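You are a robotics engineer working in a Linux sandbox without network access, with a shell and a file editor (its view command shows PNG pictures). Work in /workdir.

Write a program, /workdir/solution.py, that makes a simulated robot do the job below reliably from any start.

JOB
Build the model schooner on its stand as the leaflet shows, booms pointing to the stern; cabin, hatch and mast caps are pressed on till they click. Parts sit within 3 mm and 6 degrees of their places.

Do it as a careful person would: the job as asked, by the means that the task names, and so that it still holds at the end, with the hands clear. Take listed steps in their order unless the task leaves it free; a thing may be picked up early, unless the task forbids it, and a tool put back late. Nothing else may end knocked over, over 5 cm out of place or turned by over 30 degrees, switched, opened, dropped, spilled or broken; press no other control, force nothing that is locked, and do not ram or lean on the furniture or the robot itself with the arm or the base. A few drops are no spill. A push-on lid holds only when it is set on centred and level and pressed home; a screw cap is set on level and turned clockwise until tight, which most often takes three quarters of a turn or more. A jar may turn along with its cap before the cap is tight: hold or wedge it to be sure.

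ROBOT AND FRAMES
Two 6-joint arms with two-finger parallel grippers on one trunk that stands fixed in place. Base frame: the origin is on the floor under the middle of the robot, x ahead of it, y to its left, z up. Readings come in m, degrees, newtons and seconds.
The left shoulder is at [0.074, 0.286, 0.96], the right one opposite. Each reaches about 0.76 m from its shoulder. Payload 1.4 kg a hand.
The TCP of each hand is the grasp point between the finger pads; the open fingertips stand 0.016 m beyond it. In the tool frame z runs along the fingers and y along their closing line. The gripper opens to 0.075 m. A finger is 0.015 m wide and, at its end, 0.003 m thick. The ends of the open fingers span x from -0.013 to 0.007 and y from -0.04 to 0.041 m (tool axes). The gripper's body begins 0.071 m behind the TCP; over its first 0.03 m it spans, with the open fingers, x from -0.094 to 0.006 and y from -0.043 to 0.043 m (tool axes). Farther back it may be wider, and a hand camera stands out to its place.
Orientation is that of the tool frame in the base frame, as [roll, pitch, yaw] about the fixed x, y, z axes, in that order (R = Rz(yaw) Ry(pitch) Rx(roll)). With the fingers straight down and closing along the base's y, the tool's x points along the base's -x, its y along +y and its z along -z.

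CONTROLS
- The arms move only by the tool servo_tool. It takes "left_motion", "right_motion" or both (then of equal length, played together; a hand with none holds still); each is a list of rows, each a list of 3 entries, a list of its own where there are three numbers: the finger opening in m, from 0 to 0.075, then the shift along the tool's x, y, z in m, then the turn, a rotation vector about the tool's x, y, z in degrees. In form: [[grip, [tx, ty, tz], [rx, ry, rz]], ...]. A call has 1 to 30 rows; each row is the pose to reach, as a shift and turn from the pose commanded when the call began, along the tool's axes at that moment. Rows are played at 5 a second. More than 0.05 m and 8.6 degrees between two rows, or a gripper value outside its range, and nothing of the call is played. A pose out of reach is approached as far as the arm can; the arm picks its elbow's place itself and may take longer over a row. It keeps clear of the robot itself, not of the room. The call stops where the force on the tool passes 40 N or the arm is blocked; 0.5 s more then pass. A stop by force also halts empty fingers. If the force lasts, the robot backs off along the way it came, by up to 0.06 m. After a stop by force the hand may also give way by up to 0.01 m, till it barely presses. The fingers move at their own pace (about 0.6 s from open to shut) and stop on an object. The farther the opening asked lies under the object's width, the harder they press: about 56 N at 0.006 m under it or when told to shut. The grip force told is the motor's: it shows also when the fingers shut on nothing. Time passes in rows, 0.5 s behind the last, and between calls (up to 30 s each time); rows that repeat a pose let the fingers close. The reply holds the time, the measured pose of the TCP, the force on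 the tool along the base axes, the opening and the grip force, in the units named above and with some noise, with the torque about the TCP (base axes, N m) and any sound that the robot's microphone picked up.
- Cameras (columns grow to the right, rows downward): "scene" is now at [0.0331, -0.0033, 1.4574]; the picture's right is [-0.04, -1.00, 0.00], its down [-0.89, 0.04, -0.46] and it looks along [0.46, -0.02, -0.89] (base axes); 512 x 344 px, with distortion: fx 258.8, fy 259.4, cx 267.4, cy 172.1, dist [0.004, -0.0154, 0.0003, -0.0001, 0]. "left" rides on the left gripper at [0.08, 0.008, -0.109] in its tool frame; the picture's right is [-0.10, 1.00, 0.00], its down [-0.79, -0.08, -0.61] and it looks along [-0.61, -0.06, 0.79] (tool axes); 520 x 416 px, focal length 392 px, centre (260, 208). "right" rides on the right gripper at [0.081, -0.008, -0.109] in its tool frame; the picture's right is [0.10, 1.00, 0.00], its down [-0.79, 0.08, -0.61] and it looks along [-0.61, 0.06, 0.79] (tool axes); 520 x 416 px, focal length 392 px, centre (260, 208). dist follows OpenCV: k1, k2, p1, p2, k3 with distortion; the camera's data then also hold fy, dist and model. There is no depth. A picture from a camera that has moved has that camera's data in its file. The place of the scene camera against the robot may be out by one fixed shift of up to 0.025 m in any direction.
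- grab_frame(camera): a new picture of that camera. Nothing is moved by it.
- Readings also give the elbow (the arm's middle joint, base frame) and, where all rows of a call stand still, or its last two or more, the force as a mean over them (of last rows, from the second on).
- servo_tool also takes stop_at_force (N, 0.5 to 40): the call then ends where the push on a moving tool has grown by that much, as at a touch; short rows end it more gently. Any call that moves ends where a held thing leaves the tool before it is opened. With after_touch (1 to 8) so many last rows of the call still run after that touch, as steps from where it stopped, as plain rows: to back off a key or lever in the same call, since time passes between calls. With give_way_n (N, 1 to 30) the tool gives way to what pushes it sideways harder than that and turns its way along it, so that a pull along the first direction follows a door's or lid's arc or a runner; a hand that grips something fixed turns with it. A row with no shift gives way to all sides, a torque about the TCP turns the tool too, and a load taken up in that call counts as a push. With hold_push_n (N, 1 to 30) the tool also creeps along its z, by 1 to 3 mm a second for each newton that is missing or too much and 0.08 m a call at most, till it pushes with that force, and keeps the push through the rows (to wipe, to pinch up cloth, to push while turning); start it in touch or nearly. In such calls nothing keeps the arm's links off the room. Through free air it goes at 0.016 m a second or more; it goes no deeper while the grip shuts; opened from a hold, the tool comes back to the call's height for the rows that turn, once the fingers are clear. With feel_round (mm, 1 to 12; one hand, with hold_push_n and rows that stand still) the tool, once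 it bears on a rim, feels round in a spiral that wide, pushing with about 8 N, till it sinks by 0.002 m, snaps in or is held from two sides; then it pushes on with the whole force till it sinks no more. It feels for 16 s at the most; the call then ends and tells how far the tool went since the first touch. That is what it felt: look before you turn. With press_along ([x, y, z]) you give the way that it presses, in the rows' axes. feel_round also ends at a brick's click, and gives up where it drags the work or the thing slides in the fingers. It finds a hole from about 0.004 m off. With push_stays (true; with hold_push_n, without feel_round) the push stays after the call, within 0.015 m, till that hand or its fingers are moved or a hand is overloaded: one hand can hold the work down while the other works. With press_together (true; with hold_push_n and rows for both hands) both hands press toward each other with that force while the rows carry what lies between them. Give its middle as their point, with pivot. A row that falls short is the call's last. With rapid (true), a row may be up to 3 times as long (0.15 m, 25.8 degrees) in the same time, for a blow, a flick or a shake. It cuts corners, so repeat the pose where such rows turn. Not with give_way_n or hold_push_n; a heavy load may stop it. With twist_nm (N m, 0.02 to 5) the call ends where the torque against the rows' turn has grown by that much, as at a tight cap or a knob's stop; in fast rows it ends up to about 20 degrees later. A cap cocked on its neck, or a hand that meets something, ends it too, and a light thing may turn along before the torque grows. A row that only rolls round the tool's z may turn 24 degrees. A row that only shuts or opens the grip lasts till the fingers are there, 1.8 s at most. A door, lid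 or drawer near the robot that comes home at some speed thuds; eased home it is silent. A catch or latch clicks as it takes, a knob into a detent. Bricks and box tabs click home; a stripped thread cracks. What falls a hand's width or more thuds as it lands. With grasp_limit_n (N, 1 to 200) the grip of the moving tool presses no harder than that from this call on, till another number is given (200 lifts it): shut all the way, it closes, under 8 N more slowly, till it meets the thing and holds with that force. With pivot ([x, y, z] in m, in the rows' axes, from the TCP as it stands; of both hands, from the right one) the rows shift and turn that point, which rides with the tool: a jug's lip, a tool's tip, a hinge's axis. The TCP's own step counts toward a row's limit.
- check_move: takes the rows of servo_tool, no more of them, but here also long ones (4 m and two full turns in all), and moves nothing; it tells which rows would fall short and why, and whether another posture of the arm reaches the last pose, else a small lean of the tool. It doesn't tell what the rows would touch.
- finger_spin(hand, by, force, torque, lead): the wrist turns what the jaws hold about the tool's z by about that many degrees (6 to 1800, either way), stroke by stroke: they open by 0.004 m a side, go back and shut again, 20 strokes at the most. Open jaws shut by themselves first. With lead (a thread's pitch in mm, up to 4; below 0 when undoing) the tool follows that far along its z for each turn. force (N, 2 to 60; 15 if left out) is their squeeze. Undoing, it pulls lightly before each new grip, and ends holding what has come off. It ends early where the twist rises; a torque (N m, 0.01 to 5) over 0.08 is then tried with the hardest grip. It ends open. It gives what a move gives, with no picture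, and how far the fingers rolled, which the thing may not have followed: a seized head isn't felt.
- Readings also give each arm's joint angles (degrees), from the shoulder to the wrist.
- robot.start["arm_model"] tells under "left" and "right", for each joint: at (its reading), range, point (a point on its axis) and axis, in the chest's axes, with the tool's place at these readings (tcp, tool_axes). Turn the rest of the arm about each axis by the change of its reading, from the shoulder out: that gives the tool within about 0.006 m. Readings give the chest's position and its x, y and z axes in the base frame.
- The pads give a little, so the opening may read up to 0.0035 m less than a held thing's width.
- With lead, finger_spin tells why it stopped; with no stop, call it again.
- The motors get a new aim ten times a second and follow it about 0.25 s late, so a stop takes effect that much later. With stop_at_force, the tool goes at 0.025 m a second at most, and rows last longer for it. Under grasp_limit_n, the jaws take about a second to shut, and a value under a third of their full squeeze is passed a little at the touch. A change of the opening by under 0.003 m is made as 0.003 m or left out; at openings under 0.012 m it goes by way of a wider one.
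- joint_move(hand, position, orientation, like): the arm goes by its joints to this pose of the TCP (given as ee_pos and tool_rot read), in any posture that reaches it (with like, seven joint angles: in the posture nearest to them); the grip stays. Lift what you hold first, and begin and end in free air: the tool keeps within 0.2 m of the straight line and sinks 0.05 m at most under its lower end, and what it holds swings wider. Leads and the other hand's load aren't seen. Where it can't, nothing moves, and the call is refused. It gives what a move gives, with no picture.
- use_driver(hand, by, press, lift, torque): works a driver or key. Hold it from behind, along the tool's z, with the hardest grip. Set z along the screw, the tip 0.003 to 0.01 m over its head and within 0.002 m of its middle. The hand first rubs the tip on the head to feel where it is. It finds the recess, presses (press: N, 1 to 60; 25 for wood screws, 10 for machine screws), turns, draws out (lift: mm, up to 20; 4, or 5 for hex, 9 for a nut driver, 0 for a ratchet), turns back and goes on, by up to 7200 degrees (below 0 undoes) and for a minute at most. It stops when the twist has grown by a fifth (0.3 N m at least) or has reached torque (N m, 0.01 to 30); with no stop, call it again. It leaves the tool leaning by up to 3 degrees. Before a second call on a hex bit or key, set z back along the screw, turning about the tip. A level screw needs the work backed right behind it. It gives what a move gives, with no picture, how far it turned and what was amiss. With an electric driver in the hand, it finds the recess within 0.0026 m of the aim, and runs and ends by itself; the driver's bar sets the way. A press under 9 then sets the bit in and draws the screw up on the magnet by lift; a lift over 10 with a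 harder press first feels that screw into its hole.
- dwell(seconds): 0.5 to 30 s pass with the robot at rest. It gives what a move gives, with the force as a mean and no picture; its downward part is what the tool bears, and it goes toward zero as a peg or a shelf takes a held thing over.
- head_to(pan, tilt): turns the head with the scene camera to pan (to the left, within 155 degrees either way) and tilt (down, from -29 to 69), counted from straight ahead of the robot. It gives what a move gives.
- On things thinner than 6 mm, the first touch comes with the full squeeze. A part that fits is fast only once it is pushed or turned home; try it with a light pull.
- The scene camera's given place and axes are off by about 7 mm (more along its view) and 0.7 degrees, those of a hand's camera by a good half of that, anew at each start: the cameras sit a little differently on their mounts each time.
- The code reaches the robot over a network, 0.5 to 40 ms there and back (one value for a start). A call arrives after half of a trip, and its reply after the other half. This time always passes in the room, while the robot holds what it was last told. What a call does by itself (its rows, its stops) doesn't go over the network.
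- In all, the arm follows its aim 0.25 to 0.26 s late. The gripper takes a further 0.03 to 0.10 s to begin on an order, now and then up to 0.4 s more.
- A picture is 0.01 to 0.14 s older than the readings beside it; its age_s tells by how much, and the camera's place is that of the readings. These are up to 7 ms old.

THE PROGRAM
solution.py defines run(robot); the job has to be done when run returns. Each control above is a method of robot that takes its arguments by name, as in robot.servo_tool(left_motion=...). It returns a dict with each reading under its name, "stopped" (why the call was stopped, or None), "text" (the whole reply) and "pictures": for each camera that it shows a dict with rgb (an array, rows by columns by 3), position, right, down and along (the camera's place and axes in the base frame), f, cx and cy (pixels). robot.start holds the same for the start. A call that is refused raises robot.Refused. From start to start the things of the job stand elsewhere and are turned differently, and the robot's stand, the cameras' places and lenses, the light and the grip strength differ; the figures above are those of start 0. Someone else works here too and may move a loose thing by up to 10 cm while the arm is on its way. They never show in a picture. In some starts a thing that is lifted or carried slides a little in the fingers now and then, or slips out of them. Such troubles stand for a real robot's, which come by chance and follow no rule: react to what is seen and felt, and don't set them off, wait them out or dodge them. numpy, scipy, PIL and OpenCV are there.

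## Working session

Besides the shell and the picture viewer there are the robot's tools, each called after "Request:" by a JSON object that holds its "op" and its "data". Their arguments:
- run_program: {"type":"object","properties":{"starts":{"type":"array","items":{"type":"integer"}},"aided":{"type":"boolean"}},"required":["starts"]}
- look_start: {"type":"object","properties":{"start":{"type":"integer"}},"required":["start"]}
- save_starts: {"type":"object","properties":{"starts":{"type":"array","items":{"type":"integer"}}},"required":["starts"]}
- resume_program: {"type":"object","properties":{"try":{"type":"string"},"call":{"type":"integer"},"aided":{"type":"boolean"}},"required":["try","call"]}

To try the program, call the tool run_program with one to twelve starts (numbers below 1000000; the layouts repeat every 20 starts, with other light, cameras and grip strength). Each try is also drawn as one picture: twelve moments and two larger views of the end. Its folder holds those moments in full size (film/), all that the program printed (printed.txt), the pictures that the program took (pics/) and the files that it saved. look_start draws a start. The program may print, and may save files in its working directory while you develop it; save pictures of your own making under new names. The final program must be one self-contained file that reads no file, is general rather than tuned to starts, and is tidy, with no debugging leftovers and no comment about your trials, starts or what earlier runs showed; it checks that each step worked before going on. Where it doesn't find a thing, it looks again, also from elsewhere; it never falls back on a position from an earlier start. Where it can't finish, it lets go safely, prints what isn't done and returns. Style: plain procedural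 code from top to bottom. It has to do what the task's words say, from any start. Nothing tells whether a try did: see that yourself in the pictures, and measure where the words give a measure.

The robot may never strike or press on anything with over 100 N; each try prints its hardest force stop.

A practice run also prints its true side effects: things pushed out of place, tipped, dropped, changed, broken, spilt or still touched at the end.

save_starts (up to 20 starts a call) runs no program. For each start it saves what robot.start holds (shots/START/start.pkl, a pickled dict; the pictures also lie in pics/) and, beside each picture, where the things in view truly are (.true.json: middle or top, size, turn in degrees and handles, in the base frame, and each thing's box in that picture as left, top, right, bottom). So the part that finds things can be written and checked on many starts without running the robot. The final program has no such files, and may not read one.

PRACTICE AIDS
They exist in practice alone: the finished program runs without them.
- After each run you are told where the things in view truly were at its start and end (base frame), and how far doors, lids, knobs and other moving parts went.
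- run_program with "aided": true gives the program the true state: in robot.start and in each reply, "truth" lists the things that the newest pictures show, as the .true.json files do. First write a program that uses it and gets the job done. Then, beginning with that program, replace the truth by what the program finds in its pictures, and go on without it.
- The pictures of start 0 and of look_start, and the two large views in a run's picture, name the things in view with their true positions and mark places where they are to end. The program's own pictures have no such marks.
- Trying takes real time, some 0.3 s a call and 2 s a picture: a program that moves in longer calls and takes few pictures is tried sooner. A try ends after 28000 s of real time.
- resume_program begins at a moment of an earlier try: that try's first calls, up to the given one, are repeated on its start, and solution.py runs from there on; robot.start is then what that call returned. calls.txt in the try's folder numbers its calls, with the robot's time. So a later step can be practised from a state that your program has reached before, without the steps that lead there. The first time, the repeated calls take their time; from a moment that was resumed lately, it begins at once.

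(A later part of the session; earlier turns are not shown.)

```bash
cd /workdir && cat src/i_work.py
```

```text
# ---------------------------------------------------------------- picking up and putting down

def shove_of(thing):
    """The slip of a thing that has been pushed over the table; in a socket it can only be raised or turned."""
    if thing.socket:
        return thing, spread((0.2, 0.2, 6), (1, 1, 0.3) if thing.name in PLANKS else (1.5, 1.5, 22 if "gaff" in thing.name else 10))
    return thing, spread((6, 6, 0.1), (0.1, 0.1, 3 if thing.name in BIG else 10)), frame(middle_of(thing))


def slide_of(thing):
    """The slip of a held thing between the pads."""
    return thing, spread((4, 0.4, 4), (1, 6, 1)), pose_of(thing.parent) @ frame(Z * 0.008)


def widest_opening(arm, thing, tool, width):
    """The widest opening with which the hand is about as free as with the least one, and its way out; or None."""
    obstacles, options = obstacles_for(arm, [thing], PARKED), []
    for slack in (SLACK, 0.014, 0.024):
        found = examine(arm, thing.shape, pose_of(thing), tool, width, 0, obstacles, -0.5 * MM, slack)
        if found:
            options.append((min(found.room, 0.003) + 0.03 * slack, slack, (min(OPEN, width + slack), found.out)))
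    return max(options)[2] if options else None


def shun(thing, grip):
    """Makes grips like this one less welcome from now on."""
    grips = grips_of(thing.name)
    grips.costs += 1.0 * (abs((grips.poses - grip)[:, :3] * (1, 1, 1, 25)).max((1, 2)) < 0.3)


def hover_over(thing, plan):
    """Brings the open fingers before a thing and makes sure that it is there. Returns their way out."""
    arm, seen = plan.arm, thing.confirmed
    for stage in range(3):
        tool = pose_of(thing) @ plan.spin @ plan.grip
        room = widest_opening(arm, thing, tool, plan.width)
        if not room:
            raise Trouble("no room for the fingers at the " + thing.name)
        arm.opening, out = room
        if stage == 2:
            break
        if stage == 0 or norm(step_between(pose_of(arm), shifted(tool, out))[:3]) > 0.012:
            travel(arm, joints_or_trouble(arm, shifted(tool, out)))
        if stage == 1:
            run_in(arm, shifted(tool, out - unit(out) * 0.01), unit(out) * 0.01)
        view = look(arm, shove_of(thing))
        say("hover", thing, view)  #D
        seen = shows(view, thing) or (seen and not lacks(view, thing))
    thing.confirmed, thing.misses = False, 2 * (not seen)
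    if not seen:
        raise Trouble("the %s isn't where it was" % thing.name)
    return out


def note_grip(arm, thing, plan):
    """The part rides on the hand now, centred between the pads and turned as they press it."""
    tool, thing.local = pose_of(arm), thing.local @ plan.spin
    attach(thing, arm)
    if not plan.lines.any():
        loosen(thing, spread((2, 2, 0.5), (3, 3, 15)), frame(middle_of(thing)))
    loosen(thing, spread((0.4, 3, 0.4), (3, 1.5, 3)), tool @ frame(Z * 0.008))
    pose, across = pose_of(thing), tool[:3, 1]
    contact = carry(pose @ plan.grip, Z * 0.008)
    rows = [(*across, *np.cross(contact - pose[:3, 3], across), (tool[:3, 3] - contact) @ across)] / np.array(0.2 * MM)
    lines = [(0, 0, 0, *np.cross(line, across), -line @ across) for line in pose[:3, :3].T[plan.lines]]
    rows = np.vstack([rows, np.reshape(lines, (-1, 7)) / ((2 if thing.name in PLANKS else 0.8) * DEG)])
    learn(thing, arm, rows[:, :6].T @ rows[:, :6], rows[:, :6].T @ rows[:, 6])
    thing.width, thing.pinched, thing.out = plan.width, arm.width, plan.out


def grasp(thing, plan):
    """Shuts the fingers on a thing and checks that they hold it. Returns the way that they came in."""
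    arm = plan.arm
    park(other_arm(arm))
    out = hover_over(thing, plan)
    tool = pose_of(thing) @ plan.spin @ plan.grip
    for attempt in range(3):
        glide(arm, shifted(tool, unit(out) * 0.009), 0.006)
        q = glide(arm, tool, 0.003)
        log("  grip miss", step_between(pose_of(arm), tool)[:3] * 1000)  #D
        if norm(step_between(pose_of(arm), tool)[:3]) < 1.3 * MM:
            break
        note_trim(arm, q)
    opening = arm.opening
    set_opening(arm, 0)
    log("  width", round(arm.width * 1000, 1), "of", round(plan.width * 1000, 1), "moved", step_between(tool, pose_of(arm))[:3] * 1000)  #D
    leeway_in_width = 3 * MM + plan.width * (0.15 if thing.name in PLANKS else 0 if plan.lines.any() else 0.7)
    if abs(arm.width + 1.5 * MM - plan.width) > leeway_in_width or arm.width < 0.2 * plan.width - MM:
        set_opening(arm, opening)
        glide(arm, shifted(tool, out))
        thing.misses = 2
        raise Trouble("the fingers missed the " + thing.name)
    note_grip(arm, thing, plan)
    return out


def lift(thing, out=Z * HOVER):
    """Takes a held thing straight up, out of its socket or off its ground; at the end of the arm's reach by the way that the hand came."""
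    arm, socket = thing.parent, thing.socket
    rise = Z * (HOVER + (socket.depth - max(0, height_over(thing, socket)) if socket else 0))
    goal = shifted(pose_of(arm), rise if socket or reach(arm, shifted(pose_of(arm), rise)) is not None else 0.7 * out)
    for force in (0, 2, 5, 10):
        glide(arm, goal, 0.004, Z * force)
        if pose_of(arm)[2, 3] > goal[2, 3] - 0.007:
            thing.socket = None
            return
    let_go(thing, socket)
    raise Trouble("the %s doesn't come free" % thing.name)


def pick_up(thing, plan):
    """Grips and lifts a thing. After failures in a row, it is looked at anew, and then given more room."""
    try:
        lift(thing, grasp(thing, plan))
    except Trouble as trouble:
        shun(thing, plan.grip)
        world.failures += 1
        if thing in world.things and not load_of(plan.arm):
            if world.failures % 3 == 0:
                raise NoRoute(trouble) from trouble
            if world.failures % 3 == 2 and thing.name not in BIG and not thing.socket:
                forget(thing)
        raise
    world.failures, thing.clicked = 0, False


def has_slipped(thing):
    return thing.parent.width < min(thing.pinched - 2 * MM, 0.75 * thing.pinched) or thing.misses >= 4


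def check_hold(thing):
    if has_slipped(thing):
        raise Trouble("the %s has slipped out of the fingers" % thing.name)


def settle(thing, place):
    """The part is taken to be down in its socket, with no more than the play that it has there."""
    place = place.rest or place
    yaw = heading((inverse(pose_of(place)) @ pose_of(thing))[:3, 0]) * (thing.name not in (*PLANKS, *ROUND))
    lean = 1.2 if thing.name in ("mast", "jib") else 0.2 if thing.name in PLANKS else 0.7
    swing = 0.01 if thing.name in ROUND else 0.25 if thing.name in PLANKS else 2
    reset(thing, place.parent, place.local @ frame(axes=turn(Z * yaw)), spread(0.25, (lean, lean, swing)))
    thing.socket = place


def let_go(thing, socket):
    """Takes the strain off the arm, opens the fingers and draws them away."""
    arm = thing.parent
    arm.trim = np.zeros(6)
    play(arm, [arm.q] * 2)
    tool, thing.socket = pose_of(arm), socket
    attach(thing, socket and socket.parent)
    opening, out = widest_opening(arm, thing, tool, thing.width) or (min(OPEN, thing.width + SLACK), thing.out)
    set_opening(arm, opening)
    if socket:
        settle(thing, socket)
    else:
        loosen(thing, spread(1.0, 2))
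    glide(arm, shifted(tool, out), 0.006)
    arm.opening = min(OPEN, opening + 0.012)


def tool_for(thing, place, height):
    """The tool's pose with the held part that high over a station."""
    pose = pose_of(place)
    return shifted(pose, (pose[:3, 2] if place.depth else Z) * height) @ inverse(thing.local)


def bring_over(thing, place, height):
    """Carries a held part to that height over a station and sees how it sits in the fingers."""
    arm = thing.parent
    park(other_arm(arm))
    travel(arm, joints_or_trouble(arm, tool_for(thing, place, height)))
    view = look(arm, *ship_slips(), slide_of(thing))
    say("over", thing, view, place.parent or thing)  #D
    check_hold(thing)
    if room_at(arm, tool_for(thing, place, 0), thing.width, obstacles_for(arm)) < -1.5 * MM:
        raise Trouble("the %s doesn't go there as it is held" % thing.name)


def put_down(thing, place):
    arm = thing.parent
    bring_over(thing, place, HOVER)
    run_in(arm, tool_for(thing, place, 0.007), Z * 0.008)
    for below in (1.5, 4):
        glide(arm, tool_for(thing, place, -below * MM), 0.002)
        if step_between(pose_of(place), pose_of(thing))[2] < 0.5 * MM:
            break
    log("  put", step_between(pose_of(place), pose_of(thing)) * (1000, 1000, 1000, 57, 57, 57))  #D
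    let_go(thing, None)
    reset(thing, None, shifted(pose_of(place.rest or place), step_between(pose_of(place), pose_of(thing))[:3] * (1, 1, 0)), spread((2, 2, 0.3), (0.5, 0.5, 3)))
    view = look(arm, shove_of(thing))
    say("put down", thing, view)  #D
    thing.misses = 0 if shows(view, thing) else 2


# ---------------------------------------------------------------- fitting

def entry_points(thing):
    """Where a part first meets its seat, in its own frame."""
    return np.array([(0, 0, thing.shape.corners[:, 2].min())] + [(STERN_PIN * MM, 0, 0)] * (thing.name in PLANKS))


def offsets_from(thing, place):
    return carry(inverse(pose_of(place)) @ pose_of(thing), entry_points(thing)) - entry_points(thing)


def height_over(thing, place):
    return offsets_from(thing, place)[:, 2].max()


def beside(thing, place):
    """How far a part's entry is from its station's line."""
    return lengths(offsets_from(thing, place)[:, :2]).max()


def slide(thing, place, height, pace, force=0.0):
    """Moves a held part along its station's line to that height, pushing down with that force."""
    arm, start = thing.parent, height_over(thing, place)
    heights = np.linspace(start, height, math.ceil(abs(height - start) / pace) + 1)[1:]
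    play(arm, [joints_for(arm.parent.local, tool_for(thing, place, each)) for each in (*heights, height)], -Z * force)


def ship_slips():
    """How the ship may have changed: the stand may have been pushed, a mast may lean over and a gaff may swing round."""
    return ([shove_of(stand) for stand in named("stand")]
            + [(mast, spread(0.05, (3, 3, 0.05)), pose_of(mast) @ MAST_PIVOT) for mast in world.fitted.values() if mast.name == "mast"]
            + [(gaff, spread(0.05, (0.5, 0.5, 8))) for gaff in world.fitted.values() if "gaff" in gaff.name])


def is_on_a_mast(place):
    return place.parent in named("mast")


def watch(thing, place, eyes):
    """Sees where a held part and its seat are; either may have moved, which the first eye that sees it tells best."""
    views = []
    for eye in eyes:
        views.append(look(eye, *ship_slips(), *[slide_of(thing)] * (not any(shows(view, thing) for view in views))))
    for view in views: say(view.camera.parent.name, thing, view, place.parent)  #D
    log("  seen", offsets_from(thing, place).ravel() * 1000 - [0, 0, place.depth * 1000] * len(entry_points(thing)))  #D
    check_hold(thing)
    if named("stand")[0].misses >= 3:
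        raise Trouble("the stand isn't where it was")


def sight_in(thing, place, earlier):
    """Sees afresh, with the other hand from two new sides, how a held part stands over its station. Returns the arms that see them."""
    arm, eyes = thing.parent, []
    avoid = bodies_along(arm, tool_for(thing, place, 0), (0, thing.out, Z * (place.depth + HOVER)), arm.width)
    target = carry(pose_of(thing), entry_points(thing).mean(0) - Z * 0.002)
    loosen(thing, spread(0.7, 0.7))
    loosen(place.parent, spread(0.02, (0.7, 0.7, 0.02)) if is_on_a_mast(place) else spread((0.1, 0.1, 0.01), (0.01, 0.01, 0.1)))
    for _ in range(2):
        watcher = go_to_see([thing, place.parent], target, 0.2, earlier[-1:], avoid, [other_arm(arm)])
        if watcher:
            eyes = [watcher]
            watch(thing, place, eyes)
            earlier.append(pose_of(watcher.camera)[:3, 3])
    return eyes + [arm]


def line_up(thing, place, eyes):
    """Holds a part just over its station, as well in line as the arm can."""
    arm = thing.parent
    for _ in range(3):
        for _ in range(2):
            run_in(arm, tool_for(thing, place, place.depth + 0.006), Z * 0.009)
            log("  run in", round(beside(thing, place) * 1000, 1), round((height_over(thing, place) - place.depth) * 1000, 1))  #D
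            if beside(thing, place) < 0.6 * MM:
                break
        before = tool_for(thing, place, place.depth)
        if eyes:
            watch(thing, place, eyes)
        if norm(step_between(before, tool_for(thing, place, place.depth))[:3]) < 0.8 * MM and beside(thing, place) < 1.0 * MM:
            break


def note_entry(thing, place):
    """A part that has gone in is on its station's line."""
    pose, axes = pose_of(thing), pose_of(place)[:3, :2].T
    rows = np.array([(*axis, *np.cross(pose[:3, :3] @ point, axis), -off) for point, offsets in zip(entry_points(thing), offsets_from(thing, place))
                     for axis, off in zip(axes, offsets)]) / ((2 if is_on_a_mast(place) else 0.5) * MM)
    loosen(thing, spread((0.7, 0.7, 0.1), 0.3))
    learn(thing, place.parent, rows[:, :6].T @ rows[:, :6], rows[:, :6].T @ rows[:, 6])


def enter(thing, place):
    """Pecks at the hole or pin with a held part, where it is seen and round that place, till it goes in. Returns the arms that see it."""
    earlier, eyes = [pose_of(thing.parent.camera)[:3, 3]], []
    for attempt in range(12):
        radius, angle = 0.6 * MM * attempt ** 0.5 * (attempt % 4 > 0), 2.4 * attempt
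        trial = Record(**vars(place))
        trial.local = place.local @ frame(turn(Z * angle) @ X * radius, turn(Z * radius * world.random.normal() * 6 * (thing.name in PLANKS)))
        if attempt % 4 == 0 or is_on_a_mast(place):
            run_in(thing.parent, tool_for(thing, place, place.depth + 0.008), Z * 0.009)
            eyes = sight_in(thing, place, earlier)
        line_up(thing, trial, eyes if attempt % 4 == 0 else [])
        thing.socket = place
        for force in (0, 2.5):
            slide(thing, trial, place.depth - 0.009, 0.0015, force)
            log("  peck", attempt, force, offsets_from(thing, place).ravel() * 1000 - [0, 0, place.depth * 1000] * len(entry_points(thing)))  #D
            if height_over(thing, place) < place.depth - 0.005:
                break
        watch(thing, place, eyes)
        if thing.clicked or (height_over(thing, place) < place.depth - 0.0045 and beside(thing, place) < 0.005):
            note_entry(thing, place)
            return eyes
        lift(thing)
    raise Trouble("the %s doesn't go in" % thing.name)


def push_home(thing, place):
    """Slides a held part that has entered down to its seat, with more force where it sticks."""
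    stuck = 0
    while stuck < 3:
        height = height_over(thing, place)
        slide(thing, place, max(height - 0.025, -2 * MM), 0.004 if height > 0.03 else 0.002, 1.0 + 3 * stuck)
        log("  down", stuck, offsets_from(thing, place).ravel() * 1000)  #D
        if height_over(thing, place) < (0.3 + stuck) * MM:
            break
        stuck = stuck + 1 if height_over(thing, place) > height - 0.004 else 0
    if height_over(thing, place) > 0.014:
        raise Trouble("the %s sticks on its way down" % thing.name)


def press(arm, thing):
    """Presses the fingertips down where they are, harder and harder, till the part clicks."""
    q, arm.trim, last = arm.q, np.zeros(6), 0
    for force in (7, 11, 15, 19, 23, 27, 31):
        if not thing.clicked:
            play(arm, [q] * 4, -np.outer(np.linspace(last, force, 4), Z))
            log("  press", force, step_between(tool_at(arm, q), pose_of(arm))[:3] * 1000, world.robot.log[-1]["reply"][arm.name + "_force"])  #D
            last = force
    play(arm, [arm.q] * 4, -np.outer(np.linspace(0.7 * last, 0, 4), Z))


def rake_mast(thing, place, angle):
    """If a held part is on a mast, leans that toward the stern by this angle and to neither side."""
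    if is_on_a_mast(place):
        mast, height = place.parent, height_over(thing, place)
        raked = mast.socket.local @ MAST_PIVOT @ frame(axes=turn(-Y * angle)) @ inverse(MAST_PIVOT)
        reset(mast, mast.parent, raked, spread(0.25, (1, 1, 0.01)))
        glide(thing.parent, tool_for(thing, place, max(height, 0)), 0.002)


def seat_and_let_go(thing, place):
    """Pushes a held part home, till it clicks if it has to. A mast has play in its hole and is left leaning as its sail pulls it."""
    rake_mast(thing, place, 0)
    push_home(thing, place)
    if thing.name in CLICKING and not thing.clicked and height_over(thing, place) < 0.006:
        press(thing.parent, thing)
    rake_mast(thing, place, 3 * DEG)
    let_go(thing, place)


def error_of(thing, place):
    """How far a part is from its station: the distance of its middle, and its turn."""
    middle = frame(thing.shape.centre)
    error = step_between(pose_of(as_turned(thing, place)) @ middle, pose_of(thing) @ middle)
    return norm(error[:3]), norm(error[3:5] if thing.name in ROUND else error[3:])


def as_turned(thing, place):
    """Of the station's turns that are all the same to a part, the one nearest to how the part is turned."""
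    spin = min(spins_of(thing.name), key=lambda spin: norm(step_between(pose_of(place) @ spin, pose_of(thing))[3:]))
    return Record(**vars(place) | dict(local=place.local @ spin))


def is_in_line(thing, place):
    """Whether a part is in or on its station already, so that pushing and turning it will do."""
    return (thing.socket is not None and beside(thing, place) < 0.005 and height_over(thing, place) < place.depth - 0.003
            and error_of(thing, place)[1] < (70 if "gaff" in thing.name else 25) * DEG)


def transfer(thing, stations):
    """Moves a part to a final one of these stations, if need be by way of others. Returns the arms that saw it arrive."""
    for _ in range(5):
        held = thing.parent in world.arms.values()
        plan = route_to(thing, stations)
        if not plan:
            raise NoRoute("there is no way to move the " + thing.name)
        log(thing.name, plan.arm.name, "legs", sum(not each.rest for each in plan.way), "lean" * bool(plan.to.rest), "value", round(plan.value, 1), "width", round(plan.width * 1000, 1), "tilt", round(np.degrees(np.arccos(-(pose_of(thing) @ plan.spin @ plan.grip)[2, 2]))), "to", pose_of(plan.to)[:3, 3] * 1000)  #D
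        stations, final = stations + [each for each in plan.way if each not in stations], plan.to.final
        if not held:
            pick_up(thing, plan)
            view = look(plan.arm, slide_of(thing))
            say("lifted", thing, view)  #D
            check_hold(thing)
            plan = plan_route(thing, [station(pose_of(thing)), Record(**vars(plan.to) | dict(final=True))], 1)
            if not plan:
                continue
        thing.out, eyes = plan.out, [plan.arm]
        if plan.to.depth:
            bring_over(thing, plan.to, plan.to.depth + HOVER)
            eyes = enter(thing, plan.to)
            seat_and_let_go(thing, plan.to)
        else:
            put_down(thing, plan.to)
        if final:
            return eyes
        if thing.misses >= 2:
            break
    raise Trouble("the %s hasn't got to its place" % thing.name)


def adjust(thing, place):
    """Takes hold of a part that is in line with its seat and pushes and turns it home."""
    plan = plan_route(thing, [station(pose_of(thing)), station(place.local, place.parent, final=True)], 1)
    if not plan:
        raise Trouble("the %s can't be gripped where it sits" % thing.name)
    log("adjust", thing.name, plan.arm.name, np.array(error_of(thing, place)) * (1000, 57))  #D
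    grasp(thing, plan)
    place = as_turned(thing, place)
    glide(plan.arm, tool_for(thing, place, max(0, height_over(thing, place)) + MM), 0.003)
    seat_and_let_go(thing, place)
    return [plan.arm]


def touch(thing, plan, action):
    """Sets the shut fingertips on a thing, lets them act there and takes them away."""
    if not plan:
        raise Trouble("the fingertips can't get at the " + thing.name)
    arm, grip = plan[0], inverse(pose_of(thing)) @ plan[1]
    park(other_arm(arm))
    arm.opening = 0.03
    travel(arm, joints_or_trouble(arm, shifted(plan[1], way_off(plan[1]))))
    view = look(arm, *(ship_slips() if thing.socket else [shove_of(thing)]))
    say("touch", thing, view)  #D
    if lacks(view, thing) and not thing.socket:
        thing.misses = 2
        raise Trouble("the %s isn't where it was" % thing.name)
    set_opening(arm, 0)
    for _ in range(2):
        run_in(arm, shifted(pose_of(thing) @ grip, Z * 0.005), Z * 0.006)
    glide(arm, shifted(pose_of(thing) @ grip, -Z * 0.003), 0.002)
    log("  touched", step_between(pose_of(thing) @ grip, pose_of(arm))[:3] * 1000)  #D
    try:
        action(arm)
    finally:
        glide(arm, shifted(pose_of(arm), way_off(pose_of(arm))), 0.006)
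        arm.opening = 0.03
    return [arm]


def press_on(thing):
    return touch(thing, plan_press(thing), lambda arm: press(arm, thing))


def drag(thing, shift, plan):
    """Slides a thing over the table: a plank with the fingertips lightly pressed on it, anything else from behind."""
    def pull(arm):
        start, force = pose_of(arm), 3 * (thing.name in PLANKS)
        glide(arm, start, push=-Z * force)
        glide(arm, shifted(start, shift), 0.004, (unit(shift) / 2 - Z) * force)
        log("  dragged", step_between(start, pose_of(arm))[:3] * 1000, shift * 1000)  #D
        thing.local = shifted(thing.local, step_between(start, pose_of(arm))[:3] * (1, 1, 0))
        loosen(*shove_of(thing))

    touch(thing, plan, pull)
    thing.misses = 2
```

```bash
cd /workdir && cat src/h_plan.py
```

```text
# ---------------------------------------------------------------- planning grips and the stations on a part's way

def plank_grips(name):
    """Planks are gripped across their top edges, best near the middle."""
    (_, (stern, length, beam), thickness, _, _) = PLANKS[name]
    return [(Y, beam * width, (stern + along * length, 0, thickness - 0.5), (span * length, 0, 0), cost)
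            for along, span, width, cost in ((0.46, 0.13, 1, 0), (0.22, 0.06, 0.97, 1.5), (0.68, 0.05, 0.96, 1.5), (0.08, 0.06, 0.85, 3))]


def sleeve_grips():
    """A gaff is gripped by its sleeve; where it lies flat, the fingertips only just get round that."""
    grips = [(turn(Z * angle * DEG) @ Y, 13.7, (0, 0, 42), (0, 0, 34), abs(angle) / 40) for angle in (0, -25, 25, -45, 45)]
    for side, flip in itertools.product((1, -1), repeat=2):
        axes = turn(Z * side * 71 * DEG)
        grips.append((axes @ Y * flip, 13.7, axes @ (3.5, 0, 42), (0, 0, 30), 6, sorted((20 * flip, 110 * flip))))
    return grips


# closing axis, width, middle and half sizes of the gripped patch, cost;
# for some also the range of the fingers' slant, and whether only the pads' slanting heels touch
GRIPS = {name: plank_grips(name) for name in PLANKS} | {
    "stand": [(turn(Z * angle * DEG) @ Y, 5.5, (0, 0, 65), (0, 0, 38), abs(angle) / 100) for angle in range(-75, 91, 15)],
    "cabin": [(Y, 33.5, (0, 0, 10), (10, 0, 7.8), 0), (X, 37.8, (0, 0, 10), (0, 10, 7.8), 0.1), (Z, 17.8, (0, 0, 8.9), (15, 14, 0), 0.3)],
    "hatch": [(Y, 31.3, (0, 0, 7), (9, 0, 5.8), 0), (X, 27.5, (0, 0, 7), (0, 9, 5.8), 0), (Z, 12.8, (0, 0, 6.4), (12, 13, 0), 0.3)],
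    "bowsprit": [(Y, 10.1, (0, 0, 5), (12, 0, 5), 0), (Y, 9.5, (34, 0, 5), (18, 0, 5), 1), (Z, 9.9, (31, 0, 5), (24, 3, 0), 0.5),
                 (X, 68, (22, 0, 5), (0, 3, 5), 1.5)]
    + [(X * flip, 68, (22, 1.6 * side, 6), (0, 1, 3), 2, sorted((-45 * side * flip, -64 * side * flip))) for side in (1, -1) for flip in (1, -1)],
    "cask": [(Y, 13.7, (0, 0, 8.5), (0, 0, 5), 0), (Z, 25.7, (0, 0, 3.85), (1.2, 1.2, 0), 4)],
    "helm": [(Y, 10.8, (0, 0, 8), (5.4, 0, 8), 0), (X, 14, (-1.6, 0, 9), (0, 5, 7), 0.6),
             (Y, 20.8, (-7.6, 0, 12.4), (1, 0, 0), 3), (Z, 25, (0, 0, 3.5), (1.6, 1.6, 0), 3)],
    "mast": [(Y, 7.5, (0, 0, 85), (0, 0, 40), 0)],
    "jib": [(Y, 10.8, (0, 0, 13), (5.4, 0, 12), 0), (X, 10.8, (0, 0, 12), (0, 5.4, 11), 0.2), (Y, 2.2, (-8, 0, 52), (20, 0, 18), 0.5)]
    + [(X * side, 10.8, (0, 4.2 * side, 18), (0, 1.2, 6), 1, (-56, -45), True) for side in (1, -1)],
    "small gaff": sleeve_grips(), "large gaff": sleeve_grips(),
    "cap": [(Y, 14.6, (0, 0, 6), (0, 0, 5.5), 0)],
}
GRIP_SETS = {}
FINGER_CORNERS = np.unique(FINGERS[1].corners, axis=0)
ROOMY, SLACK, HOVER, TRANSFER = 0.005, 0.008, 0.015, 3.0


def spins_of(name):
    """The turns about its own axis that leave a part looking the same."""
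    count = 24 if name in ROUND else 2 if name in ("cabin", "hatch") else 1
    return np.array([frame(axes=turn(Z * 2 * np.pi * k / count)) for k in range(count)])


def off_the_ground(name, tools, width, margins):
    """The shifts that keep these grips' fingertips over the ground when the part lies with that side up."""
    ups = np.array([rest[2] for rest in rests_of(name)])
    ups = ups[(tools[:, :3, 2] @ ups.T).argmin(1)]
    tips = box((-5, 7), (-width / 2 - 7, width / 2 + 7), (16,)) * MM @ tools[:, :3, :3].transpose(0, 2, 1) + tools[:, None, :3, 3]
    lacking = (SHAPES[name].corners @ ups.T).min(0) + margins - dots(tips, ups[:, None]).min(1)
    return ups * np.maximum(0, lacking)[:, None]


def grip_family(name, count, axis, width, middle, halves, slants=(), by_heel=False):
    """Tool poses that pinch this patch and keep clear of the rest of the part, with a cost for doing either barely, and where they touch."""
    shape, random = SHAPES[name], np.random.default_rng(2)
    patch = box(*(np.linspace(m - h, m + h, min(int(1.4 * h), 30) + 1) for m, h in zip(middle, halves))) * MM
    along = Rotation.from_rotvec(np.outer(random.uniform(*slants or (0, 360), count) * DEG, axis)).apply(X if axis[2] else -Z)
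    across = np.outer(random.choice((1,) if slants else (-1, 1), count), axis)
    poses = np.tile(np.eye(4), (count, 1, 1))
    poses[:, :3, :3] = np.stack([np.cross(across, along), across, along], -1)
    depths = 0.5 + 13 * random.random(count) ** 1.5
    on_pad = np.column_stack([random.uniform(*(-4 - depths, -4) if by_heel else (-5, 6), count), 0 * depths, 16 - depths]) * MM
    poses[:, :3, 3] = random.choice(patch, count) - (poses[:, :3, :3] @ on_pad[..., None])[..., 0]
    poses[::2, :3, 3] += off_the_ground(name, poses, width, random.uniform(2, 3.5, count) * MM)[::2]
    x, _, z = np.moveaxis((patch - poses[:, None, :3, 3]) @ poses[:, :3, :3], -1, 0) / MM
    touch = np.clip([(16 - z) / 4, (z + 11) / 4, (7 - x) / 2, (x + 5 + 0.3 * (16 - z)) / 2], 0, 1).prod(0) + 1e-9
    points = (np.vstack([shape.cloud[::2], shape.corners[::3]]) - poses[:, None, :3, 3]) @ poses[:, :3, :3]
    free = np.array([clearance(PALM, each).min() > MM for each in points])
    points[..., 1] = abs(points[..., 1]) - (width + 3) * MM / 2
    rooms = np.array([clearance(FINGERS[1], each[each[:, 1] > -MM] * (1, 0, 1) + Y * 2 * MM).min(initial=0.004) for each in points])
    shares = touch.sum(1) / np.percentile(touch.sum(1), 80)
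    keep, costs = free & (rooms > 1.5 * MM) & (shares > 0.15), 3 * np.maximum(0, 1 - shares) ** 2 + 5 * (1 - rooms / 0.004) ** 2
    return poses[keep], costs[keep], (touch @ patch / touch.sum(1, keepdims=True))[keep]


def grips_of(name):
    """Many poses of the tool on a part, each with its width, the lines that the pads align, and a cost."""
    if name not in GRIP_SETS:
        shape, rows = SHAPES[name], []
        for axis, width, middle, halves, cost, *slants in GRIPS[name]:
            count = int((2000 if name in ROUND else 4000 if slants else 7000) / len(GRIPS[name]) ** 0.5)
            for pose, more, contact in zip(*grip_family(name, count, axis, width, middle, halves, *slants)):
                off_centre = norm(np.cross(contact - shape.centre * (name in PLANKS, 0, 1), axis))
                rows.append((pose, width * MM, np.array(halves) > 0, cost + more + off_centre / 0.08))
        GRIP_SETS[name] = Record(**dict(zip(("poses", "widths", "lines", "costs"), map(np.array, zip(*rows)))))
    return GRIP_SETS[name]


def station(local, parent=None, depth=0.0, cost=0.0, final=False, rest=None):
    """A place for a part: on a flat top, or that deep in or on something. From some it comes to rest at another station."""
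    return Record(local=local, parent=parent, depth=depth, cost=cost, final=final, rest=rest)


def strain(arm, tools):
    """A cost for coming near the joints' limits."""
    spare = leeway(arm, joints_for(arm.parent.local, tools))
    return np.where(spare.min(-1) > DEG, (np.maximum(0, 1 - spare / (20 * DEG)) ** 2).sum(-1), np.inf)


def yielding(arm, tools):
    """How far the wrist's joints, all together, give way to each newton that the fingertips press down with."""
    q = joints_for(arm.parent.local, tools)
    tips, pitch = tools[..., :3, 3] + tools[..., :3, 2] * 0.012, q[..., 1:4].sum(-1)
    root = (tools @ inverse(FLANGE))[..., :3, 3]
    ahead = np.stack([np.cos(q[..., 0]), np.sin(q[..., 0]), 0 * pitch], -1)
    out, aside = dots(tips - root, ahead), np.cross(ahead, tips - root)[..., 2]
    return np.hypot(out + WRIST * np.cos(pitch), aside) / STIFFNESS[3]


def rough_costs(arm, tools, widths, depth, obstacles, least):
    """The cost of each tool pose from the arm's reach and from how near the hand's corners come to things."""
    costs = strain(arm, tools)
    index = np.flatnonzero(np.isfinite(costs))
    costs[index] = np.maximum(costs[index], strain(arm, frame(Z * (depth + HOVER if depth else 0.004)) @ tools[index]))
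    finger = FINGER_CORNERS + Y * (widths[index, None, None] + SLACK) / 2
    body = np.tile(np.vstack([PALM.corners, CAMERA_STALK[arm.name].corners]), (len(index), 1, 1))
    points = np.hstack([finger, finger * (1, -1, 1), body]) @ tools[index, :3, :3].transpose(0, 2, 1) + tools[index, None, :3, 3]
    room, (x, y, z) = points[..., 2] - TABLE, np.moveaxis(points, 2, 0).copy()
    for (shape, pose), low, high in zip(obstacles.bodies, obstacles.low - ROOMY, obstacles.high + ROOMY):
        if len(index) and (np.maximum(low - tools[0, :3, 3], tools[0, :3, 3] - high) < 0.2).all():
            near = (x > low[0]) & (x < high[0]) & (y > low[1]) & (y < high[1]) & (z > low[2]) & (z < high[2])
            if near.any():
                near &= room.min(1, keepdims=True) > least
                room[near] = np.minimum(room[near], clearance(shape, carry(inverse(pose), points[near])))
    tips, rest = room[:, :2 * len(FINGER_CORNERS)].min(1), room[:, 2 * len(FINGER_CORNERS):].min(1)
    costs[index] += np.where((tips > 1.6 * least) & (rest > 3 * least), 0.3 * (1 + tools[index, 2, 2]) + 2.5 * np.maximum(0, 1 - tips / 0.005) ** 2
                             + np.maximum(0, 1 - rest / 0.02) ** 2, np.inf)
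    return costs


def room_at(arm, tool, opening, obstacles, enough=ROOMY):
    q = reach(arm, tool)
    return -1 if q is None else gap(arm_bodies(arm, q, opening), obstacles, enough, floor=0)


def examine(arm, shape, pose, tool, width, depth, obstacles, least=MM, slack=SLACK):
    """Whether a grip is free at a station: the least room that it has, and the way out for the empty hand."""
    itself, opening = boxed([([(shape, pose)], 0)]), min(OPEN, width + slack)
    room = room_at(arm, tool, opening, obstacles) if room_at(arm, tool, opening, itself) > 0 else -1
    for height in (*np.arange(depth + HOVER, 0, -0.03), 0) if depth else ():
        room = room if room < least else min(room, room_at(arm, shifted(tool, Z * height), width, obstacles))
    for way in (-tool[:3, 2], unit(Z - tool[:3, 2]), Z) if room >= least else ():
        rooms = [room]
        for length in np.arange(0.012, 0.13, 0.012):
            out = shifted(tool, way * length)
            own = room_at(arm, out, opening, itself, 0.012)
            rooms.append(room_at(arm, out, opening, obstacles) if own > least else -1)
            if rooms[-1] < least:
                break
            if length > 0.03 and own >= 0.012:
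                return Record(room=min(rooms), out=way * length)
    return None


def cheapest_route(costs, stations, legs):
    """The cheapest chain of up to that many transfers from the first station to a final one."""
    values, tables = np.array([0 if each.final else np.inf for each in stations]), []
    rests = [stations.index(each if each.final else each.rest or each) for each in stations]
    for _ in range(legs):
        arrivals = costs + (values[rests] + [each.cost for each in stations]).astype(costs.dtype)[:, None]
        arrivals[0] = np.inf
        totals = costs + (arrivals.min(0) + TRANSFER)
        tables.append((totals, arrivals))
        values = np.where([each.final for each in stations], 0, totals.min(1))
    route, here = [], 0
    for totals, arrivals in tables[::-1]:
        if np.isfinite(values[0]) and not stations[here].final:
            route.append((here, totals[here].argmin(), arrivals[:, totals[here].argmin()].argmin()))
            here = rests[route[-1][2]]
    return values[0], route


def plan_route(thing, stations, legs, worst=np.inf):
    """The first transfer of the best route over these stations, or None. Grips are checked only as they are chosen."""
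    grips, spins, arms = grips_of(thing.name), spins_of(thing.name), list(world.arms.values())
    held = thing.parent in arms
    if held:
        own = dict(poses=inverse(thing.local), widths=thing.width, lines=grips.lines[0], costs=0)
        grips = Record(**{key: np.concatenate([[value], getattr(grips, key)[:None if legs > 1 else 0]]) for key, value in own.items()})
    count, checked = len(grips.poses), {}
    needed = np.where(held & (np.arange(count) == 0), 0, MM)
    obstacles = [obstacles_for(arm, [thing], PARKED) for arm in arms]
    poses = np.array([pose_of(each) @ spins for each in stations])
    costs = np.array([[np.hstack([rough_costs(arm, pose @ grips.poses, grips.widths, each.depth, around, MM * (not held)) + grips.costs / 2
                                  for arm, around in zip(arms, obstacles)]) for pose in spun] for spun, each in zip(poses, stations)])
    for cost, spun, each in zip(costs, poses, stations):
        if each.depth and thing.name in CLICKING:
            cost += [np.hstack([100 * yielding(arm, pose @ grips.poses) for arm in arms]) for pose in spun]
    if held:
        costs[0] = np.inf
        costs[0, 0, arms.index(thing.parent) * count] = 0
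        checked[0, 0, arms.index(thing.parent) * count] = None
    least = np.float32(costs.min(1))
    for _ in range(1500):
        value, route = cheapest_route(least, stations, legs)
        if not value < worst:
            return None
        keys = [(n, costs[n, :, column].argmin(), column) for start, column, end in route for n in (start, end)]
        if all(key in checked for key in keys):
            hand, index = divmod(keys[0][2], count)
            to = Record(**vars(stations[route[0][2]]))
            to.local = to.local @ spins[keys[1][1]]
            return Record(arm=arms[hand], grip=grips.poses[index], width=grips.widths[index], lines=grips.lines[index], value=value,
                          spin=spins[keys[0][1]], to=to, out=checked[keys[1]].out,
                          way=[each for _, _, end in route for each in (stations[end], stations[end].rest) if each])
        for n, spin, column in set(keys) - set(checked):
            hand, index = divmod(column, count)
            pose, grip = poses[n, spin], grips.poses[index]
            found = checked[n, spin, column] = examine(arms[hand], thing.shape, pose, pose @ grip, grips.widths[index],
                                                       stations[n].depth, obstacles[hand], needed[index])
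            costs[n, spin, column] += 0.6 * (1 - found.room / ROOMY) ** 2 if found else np.inf
            if not found:
                alike = abs((grips.poses - grip)[:, :3] * (1, 1, 1, 25)).max((1, 2)) < 0.17
                costs[n, spin, hand * count + np.flatnonzero(alike)] += 0.15
            least[n] = costs[n].min(0)
    return None


HULL = make_shape([(np.vstack([box((-134, 100), (-42, 42), (0, 100)), box((168,), (-3, 3), (0, 100))]), "black")], step=6)


def is_loose(thing):
    return thing.name not in ("tray", "leaflet", "stand") and thing not in world.fitted.values()


def apart(one, two, enough):
    """The distance between two (shape, pose) pairs, up to what is enough."""
    return gap([one], boxed([([two], 0)]), enough, floor=0)


def yard_of(name):
    return SHAPES["stand"] if name in ("keel", "red plank") else HULL


def in_the_yard(name, pose, site, share=1.0):
    """Whether a thing lying there is in the way of the ship, or too near it to be picked up."""
    margin = share * (0.014 if name in PLANKS else 0.04)
< truncated lines 242-248 >
...ape, pose in bodies:
        paint(covered, MAP, carry(pose, shape.corners), 1)
    return (cv2.distanceTransform(1 - covered, cv2.DIST_L2, 5) - cv2.distanceTransform(covered, cv2.DIST_L2, 5)) * MAP.pitch


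def free_ground(thing):
    """For each cell of the map, the room that a thing has there, and the height of the ground."""
    tray, big = named("tray")[0], thing.name in BIG
    others = [other for other in world.things if other not in (thing, tray)]
    pits = [(SHAPES["cap"], pose_of(tray) @ frame((x * MM, y * MM, 0))) for x, y, *_ in TRAY_HOLES + TRAY_PINS]
    off_tray, on_table = room_map(placed([tray])), -(MAP.places[..., :2] @ world.table[:, :2].T + world.table[:, 2]).max(2)
    rooms = [room_map(placed(others)), room_map(world.fixtures.values()) - 0.02, np.where(on_table > 0, 1, 0),
             np.where(off_tray > 0, off_tray, np.where(off_tray < -0.008, room_map(pits) + 0.016 * (not big), 0))]
    if thing.name != "stand":
        rooms.append(room_map([(yard_of(thing.name), world.site)]) - 0.015 * (not big))
    return np.min(rooms, 0), np.where(off_tray > 0, TABLE, TRAY_TOP)


def free_stations(thing, count, rests=()):
    """Places on the table and on the tray, clear of other things, where the part can be put down."""
    (rooms, ground), reserved, found = free_ground(thing), boxed([(world.reserved + [PLATFORM], 0)]), []
    rests = rests or [rest for rest in rests_of(thing.name) if thing.name != "cask" or rest[2, 2] < 0.9]
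    for rest in rests:
        x, y, yaw = world.random.uniform((0.2, -0.6, 0), (0.58, 0.6, 2 * np.pi), (30000 if thing.name in BIG else 1500, 3)).T
        poses = np.tile(np.eye(4), (len(x), 1, 1))
        poses[:, :3, :3], poses[:, 0, 3], poses[:, 1, 3] = Rotation.from_rotvec(np.outer(yaw, Z)).as_matrix(), x, y
        lying = resting(thing.name, rest, np.zeros(3))
        outline = carry(lying, thing.shape.cloud)
        outline = outline[np.unique((outline[:, :2] / (0.2 * thing.shape.radius)).round(), axis=0, return_index=True)[1].tolist()
                          + ConvexHull(outline[:, :2]).vertices.tolist()]
        u, v = np.moveaxis(project(MAP, outline @ poses[:, :3, :3].transpose(0, 2, 1) + poses[:, None, :3, 3] + Z * TABLE)
                           .astype(int).clip(0, MAP.size - 1), -1, 0)
        room = rooms[v, u].min(1)
        free = np.flatnonzero(room > (0.008 if thing.name == "stand" else 0.016 if thing.name in PLANKS else 0.025))
        places = (station(shifted(poses[k] @ lying, Z * ground[v[k, 0], u[k, 0]]), cost=2 * max(0, 1 - room[k] / 0.05)) for k in free)
        found += itertools.islice((place for place in places if gap([(thing.shape, place.local)], reserved, floor=0) > 0.015),
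                                  math.ceil(count / len(rests)))
    return found + pile_stations(thing)


def leaning_stations(thing, places):
    """At these places, a part that lies on a broad face can also be set down leaning a little."""
    found = []
    for place in places if thing.name in ("cabin", "hatch", "helm", "bowsprit") else ():
        ground = carry(place.local, thing.shape.centre) * (1, 1, 0) + Z * carry(place.local, thing.shape.corners)[:, 2].min()
        level = [axis for axis in place.local[:3, :3].T if abs(axis[2]) < 0.1]
        for side in (1, -1) if len(level) == 2 else ():
            axes = turn(level[world.random.integers(2)] * side * 20 * DEG) @ place.local[:3, :3]
            found.append(station(resting(thing.name, axes, ground), cost=place.cost + 1.5, rest=place))
    return found


def raised_stations(thing, places):
    """A square peg is loose in its hole, so it can be let go a little before it is home."""
    return [station(shifted(place.local, Z * 0.003), place.parent, place.depth - 0.003, place.cost + 2, place.final, place)
            for place in places if place.depth and not place.rest and thing.name in ("helm", "bowsprit")]


def pile_stations(thing):
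    """A plank can also wait on one that is needed later."""
    later = [*PLANKS][[*PLANKS].index(thing.name) + 1:] if thing.name in PLANKS else []
    places = [station(pose_of(other) @ resting(thing.name, turn(Z * yaw), other.shape.centre * (1, 1, 2)), cost=3)
              for other in world.things if other.name in later and pose_of(other)[2, 2] > 0.999 for yaw in (0, np.pi)]
    return [place for place in places if has_room(thing, place) and not in_the_yard(thing.name, place.local, world.site)]


def turns_of(name):
    """The turns, in degrees, with which a part can sit in or on a socket."""
    return (0, 90, 180, 270) if name in ("helm", "bowsprit", "jib") else (0, -50, 50, -130, 130, 180) if "gaff" in name else (0,)


def tray_stations(name):
    """The holes or pins of the tray that take this part, with each way that it can be turned there."""
    places = TRAY_PINS if "gaff" in name else [hole[:2] for hole in TRAY_HOLES if hole[2] == BORES.get(name)]
    depth = 27 * MM if "gaff" in name else -SHAPES[name].corners[:, 2].min()
    return [station(frame((x * MM, y * MM, 0), turn(Z * (angle - 90) * DEG)), tray, depth, 1.5)
            for tray in named("tray") for angle in turns_of(name) for x, y in places]


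def seat_stations(seat):
    """The seat, and for a part that can sit there turned wrongly, those ways as stations on its way."""
    name, base, place, depth, _ = SEATS[seat]
    base = world.fitted.get(base) or named("stand")[0]
    return [station(frame(np.array(place) * MM, turn(Z * angle * DEG)), base, depth * MM, 1.5 * (angle != 0), angle == 0)
            for angle in turns_of(name)]


def has_room(thing, place):
    others = [other for other in world.things if other not in (thing, place.parent)]
    bodies = [(thing.shape, shifted(pose_of(place), Z * height)) for height in (0.005, place.depth + HOVER)]
    return gap(bodies, boxed([(placed(others) + world.reserved + [PLATFORM], 0)]), 0.004) >= 0.004


def remoteness(place):
    """How far a place is outside of the range in which an arm works best."""
    return max(0, abs(min(norm((place - arm.parent.local[:3, 3])[:2]) for arm in world.arms.values()) - 0.35) - 0.12)


def spare_stations(thing, count):
    """Final stations where a thing can wait; the more it is tipped over there, the more they cost."""
    places = free_stations(thing, count) + [place for place in tray_stations(thing.name) if has_room(thing, place)]
    return [station(place.local, place.parent, place.depth, place.cost + 2 * (1 - place.local[2, 2]), True)
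            for place in places if norm(pose_of(place)[:3, 3] - pose_of(thing)[:3, 3]) > 0.012]


def route_to(thing, stations):
    """The first transfer toward a final one of these stations: straight there if that is easy, else by way of others."""
    start = [station(pose_of(thing), depth=thing.socket.depth if thing.socket else 0)]
    direct = plan_route(thing, start + [each for each in stations if each.final], 1)
    if direct and direct.value < 2.2 * TRANSFER:
        return direct
    stations = [each for each in stations + tray_stations(thing.name) if each.final or has_room(thing, each)]
    for count, legs in ((24, 3), (56, 4)):
        places = free_stations(thing, count)
        places += leaning_stations(thing, places[::1 if legs > 3 else 3]) + raised_stations(thing, stations)
        roundabout = plan_route(thing, start + stations + places, legs, direct.value - 1 if direct else np.inf)
        if roundabout or direct:
            return roundabout or direct
    return None


def snatches_of(thing, pose):
    """Grips from any side on a small part that lies in this pose; the pads then turn it as they will."""
    _, width, middle, *_ = GRIPS[thing.name][0]
    cloud, middle = carry(pose, thing.shape.cloud[::2]), carry(pose, np.array(middle) * MM)
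    tools = fingertips_on(middle, 62, 35, 80000)[0]
    ground = max(cloud[:, 2].min(), TRAY_TOP if middle[2] > TRAY_TOP else TABLE)
    tools[:, :3, 3] = middle - tools[:, :3, :3] @ (MM, 0, 12 * MM)
    around, raised = boxed([([PLATFORM, *placed(named("tray"))], 0)]), frame(Z * 0.009) @ tools
    tools = tools[np.min([rough_costs(arm, raised, np.zeros(len(tools)), 0, around, 0) for arm in world.arms.values()], 0) < np.inf][:2000]
    points = (cloud - tools[:, None, :3, 3]) @ tools[:, :3, :3]
    spans = np.array([each[:, 1] * (clearance(FINGERS[1], each * (1, 0, 1) + Y * 2 * MM) < 3 * MM) for each in points])
    widths = np.ptp(spans, axis=1)
    tools[:, :3, 3] += tools[:, :3, 1] * (spans.max(1) - widths / 2)[:, None]
    tips = 2.3 * MM + abs(tools[:, 2, 1]) * (widths + SLACK + 0.005) / 2
    tools[:, 2, 3] = ground + tips - (tools[:, 2, :3] @ box((-5, 7), (0,), (16,)).T * MM).min(1)
    shallow = (tips + abs(tools[:, 2, 1]) * width * MM / 2) / ((cloud[:, 2].max() - ground) * (0.55 if thing.name in ROUND else 0.82))
    keep = (shallow < 1) & (widths < OPEN - SLACK)
    return inverse(pose) @ tools[keep], widths[keep], np.zeros((keep.sum(), 3), bool), (5 + 5 * shallow ** 2 + 100 * widths)[keep]


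def easiest_grip(thing, pose, others):
    """The least bothersome grip on a thing in this pose, with those of the others that have to go for it and the room that the arm needs."""
    depth, options = thing.socket.depth if thing.socket else 0, [Record(cost=np.inf, gone=[], bodies=[])]
    sets = [vars(grips_of(thing.name)).values()] * len(spins_of(thing.name))
    sets += [snatches_of(thing, pose)] if thing.shape.radius < 0.04 and not depth else []
    spins = np.repeat([*spins_of(thing.name), np.eye(4)][:len(sets)], [len(poses) for poses, *_ in sets], 0)
    grips, widths, lines, own_costs = map(np.concatenate, zip(*sets))
    tools = pose @ spins @ grips
    for arm in world.arms.values():
        fixed = obstacles_for(arm, [thing, *others], PARKED)
        costs = rough_costs(arm, tools, widths, depth, fixed, MM) + own_costs / 2
        order = np.argsort(costs + 4 * world.random.random(len(costs)))[:min(300, np.isfinite(costs).sum())]
        examined = ((k, examine(arm, thing.shape, pose, tools[k], widths[k], depth, fixed)) for k in order)
        for k, found in itertools.islice(((k, found) for k, found in examined if found), 40):
            bodies = bodies_along(arm, tools[k], (0, found.out, Z * (depth + HOVER)), widths[k] + SLACK)
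            gone = in_the_path(bodies, others)
            options.append(Record(cost=costs[k] + bother_of(gone), gone=gone, bodies=bodies, arm=arm, spin=spins[k], out=found.out,
                                  grip=grips[k], width=widths[k], lines=lines[k]))
    return min(options, key=lambda option: option.cost)


def bodies_along(arm, tool, steps, opening):
    """The arm's bodies at each of these steps from a pose of the tool."""
    return [body for step in steps for body in arm_bodies(arm, joints_for(arm.parent.local, shifted(tool, step)), opening)]


def in_the_path(bodies, things):
    return [thing for thing in things if gap(bodies, boxed([(placed([thing]), 0)]), 0.006, floor=0) < 0.006]


def bother_of(things):
    return sum(5 if thing.name == "mast" else 3 if thing.socket else 2 for thing in things)


def fingertips_behind(thing, way):
    """Many poses of the tool whose shut fingertips stand just behind a small part, and a cost for each."""
    cloud = carry(pose_of(thing), thing.shape.cloud)
    tools, slants = fingertips_on(np.array([*cloud.mean(0)[:2], cloud[:, 2].min() + 0.006]), 62, 45, 6000)
    fingers = np.vstack([finger.cloud for finger in FINGERS.values()]) @ tools[:, :3, :3].transpose(0, 2, 1) + tools[:, None, :3, 3]
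    ahead = np.where(fingers[..., 2] < cloud[:, 2].max() + 0.006, fingers @ way, -np.inf).max(1) - (cloud @ way).min()
    tools[:, :3, 3] -= np.outer(ahead + 0.004, way)
    return tools, slants + 100 * ahead


def fingertips_atop(thing, way):
    """Many poses of the tool whose shut fingertips rest on a plank, and a cost for each; lengthwise it can be drawn by its end."""
    pose, options = pose_of(thing), []
    tops, along = carry(pose, thing.shape.skin[thing.shape.skin[:, 3:6] @ pose[2, :3] > 0.7, :3]), pose[:3, 0] @ way
    for share in (0, 0.35, 0.7) if abs(along) > 0.8 else (0,):
        spot = middle_of(thing) + pose[:3, 0] * np.sign(along) * share * thing.shape.radius
        tools, slants = fingertips_on(tops[(lengths((tops - spot)[:, :2]) - 3 * tops[:, 2]).argmin()], 62, 25)
        options.append((tools, slants + share))
    return map(np.concatenate, zip(*options))


def plan_drag(thing, shift, without):
    """An arm and a pose of its shut fingers from which they can slide a thing that far, or None."""
    tools, costs = (fingertips_atop if thing.name in PLANKS else fingertips_behind)(thing, unit(shift))
    options = []
    for arm in world.arms.values():
        strains = np.maximum(strain(arm, frame(Z * 0.01) @ tools), strain(arm, frame(shift - Z * 0.003) @ tools))
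        options += zip(costs + strains + rough_costs(arm, frame(Z * 0.002) @ tools, 0 * costs, 0, obstacles_for(arm, [thing, *without], PARKED), 0) / 10,
                       itertools.repeat(arm), tools)
    return first_clear(options, (0, shift / 2, shift), [thing, *without])


def plan_press(thing):
    """An arm and a pose of its shut fingers from which they can press straight down on the thing, or None."""
    tools, slants = fingertips_on(carry(pose_of(thing), Z * thing.shape.corners[:, 2].max()), 60, 10)
    options = [option for arm in world.arms.values()
               for option in zip(strain(arm, tools) + 30 * yielding(arm, tools) + slants, itertools.repeat(arm), tools)]
    return first_clear(options, [Z * 0.003], [thing])


def fingertips_on(point, tilt, roll, count=3000):
    """Many poses of the tool, slanted by up to these angles, whose shut fingertips rest on the point; and a cost for their slants."""
    angles = world.random.uniform(-1, 1, (count, 3)) * (roll * DEG, tilt * DEG, np.pi)
    tools = np.tile(np.eye(4), (len(angles), 1, 1))
    tools[:, :3, :3] = Rotation.from_euler("xyz", angles).as_matrix() @ DOWN
    tips = tools[:, :3, :3] @ box((-5, 7), (-2.7, 2.7), (16,)).T * MM
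    lowness = np.exp(-tips[:, 2:] / MM)
    tools[:, :3, 3] = point - (tips * lowness).sum(2) / lowness.sum(2)
    return tools, angles ** 2 @ (4, 1, 0)


def first_clear(options, steps, without):
    """The cheapest of these arms and tool poses whose hand has room at each step from there and on its way in."""
    obstacles = {arm: obstacles_for(arm, without, PARKED) for arm in world.arms.values()}
    backs = {arm: np.vstack([PALM.corners, CAMERA_STALK[arm.name].corners]) for arm in obstacles}
    options = [(cost, arm, tool) for cost, arm, tool in options if cost < np.inf and carry(tool, backs[arm])[:, 2].min() > TABLE + 0.008]
    for least, (_, arm, tool) in itertools.product((0.004, MM), sorted(options, key=lambda option: option[0])[:400]):
        if all(room_at(arm, shifted(tool, step), 0, obstacles[arm]) >= least for step in (*steps, Z * 0.01, way_off(tool))):
            return arm, tool
    return None


def way_off(tool):
    return Z * 0.012 - tool[:3, 2] * 0.025
```

```bash
cd /workdir && ls runs/018_start217/ | head -40; cat st.py; cat t77.py | head -60
```

```text
calls.txt
film
film.png
log.pkl
pics
printed.txt
shots.pkl
solution.py
state_blue_plank_398.pkl
state_bowsprit_626.pkl
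state_cabin_461.pkl
state_deck_432.pkl
state_foremast_817.pkl
state_hatch_514.pkl
state_helm_556.pkl
state_keel_131.pkl
state_main_mast_782.pkl
state_port_cask_668.pkl
state_red_plank_204.pkl
state_starboard_cask_727.pkl
state_white_plank_268.pkl
state_yellow_plank_351.pkl
world.pkl
"""load a saved world: from st import *; W('016_start166','keel')"""
import pickle,glob,time,sys,numpy as np
np.set_printoptions(precision=1,suppress=True,linewidth=200)
exec(compile(''.join(open(f).read() for f in sorted(glob.glob('/workdir/src/*.py'))),'all','exec'),globals())
def log(*a): print(*a)
class _U(pickle.Unpickler):
    def persistent_load(s,k): return Record if k=='Record' else None if k=='robot' else PLATFORM if k=='PLATFORM' else SHAPES[k]
def W(run,seat=None):
    f=run if seat is None else sorted(glob.glob('/workdir/runs/%s/state_%s_*.pkl'%(run,seat)))[0]
    vars(world).clear();vars(world).update(dict(sought=[])|_U(open(f,'rb')).load())
def rpy(P): return np.r_[P[:3,3]*1000,Rotation.from_matrix(P[:3,:3]).as_euler('xyz',degrees=True)]
from st import *
def why(t):
    g=grips_of(t.name);P=pose_of(t);d=t.socket.depth if t.socket else 0
    print(t.name,rpy(P),d,'tray',rpy(pose_of(named('tray')[0])),'leaflet',rpy(pose_of(named('leaflet')[0])),'site',rpy(world.site))
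    for a in world.arms.values():
        T=P@g.poses;r=np.isfinite(strain(a,T));out=[int(r.sum())]
        c=rough_costs(a,T,g.widths,d,boxed([([PLATFORM],0)]),MM);out.append(int(np.isfinite(c).sum()))
        for k,b in [*world.fixtures.items(),*[(o.name,(o.shape,pose_of(o))) for o in world.things if o is not t]]:
            n=int(np.isfinite(rough_costs(a,T,g.widths,d,boxed([([b],0)]),MM)).sum())
            if n<out[1]: out.append((k,n))
        print(a.name,out,int(np.isfinite(rough_costs(a,T,g.widths,d,obstacles_for(a,[t],PARKED),MM)).sum()))
if __name__=='__main__':
    W('v/dry/%s.pkl'%sys.argv[1]);why([t for t in named(sys.argv[2]) if t not in world.fitted.values()][0])
```

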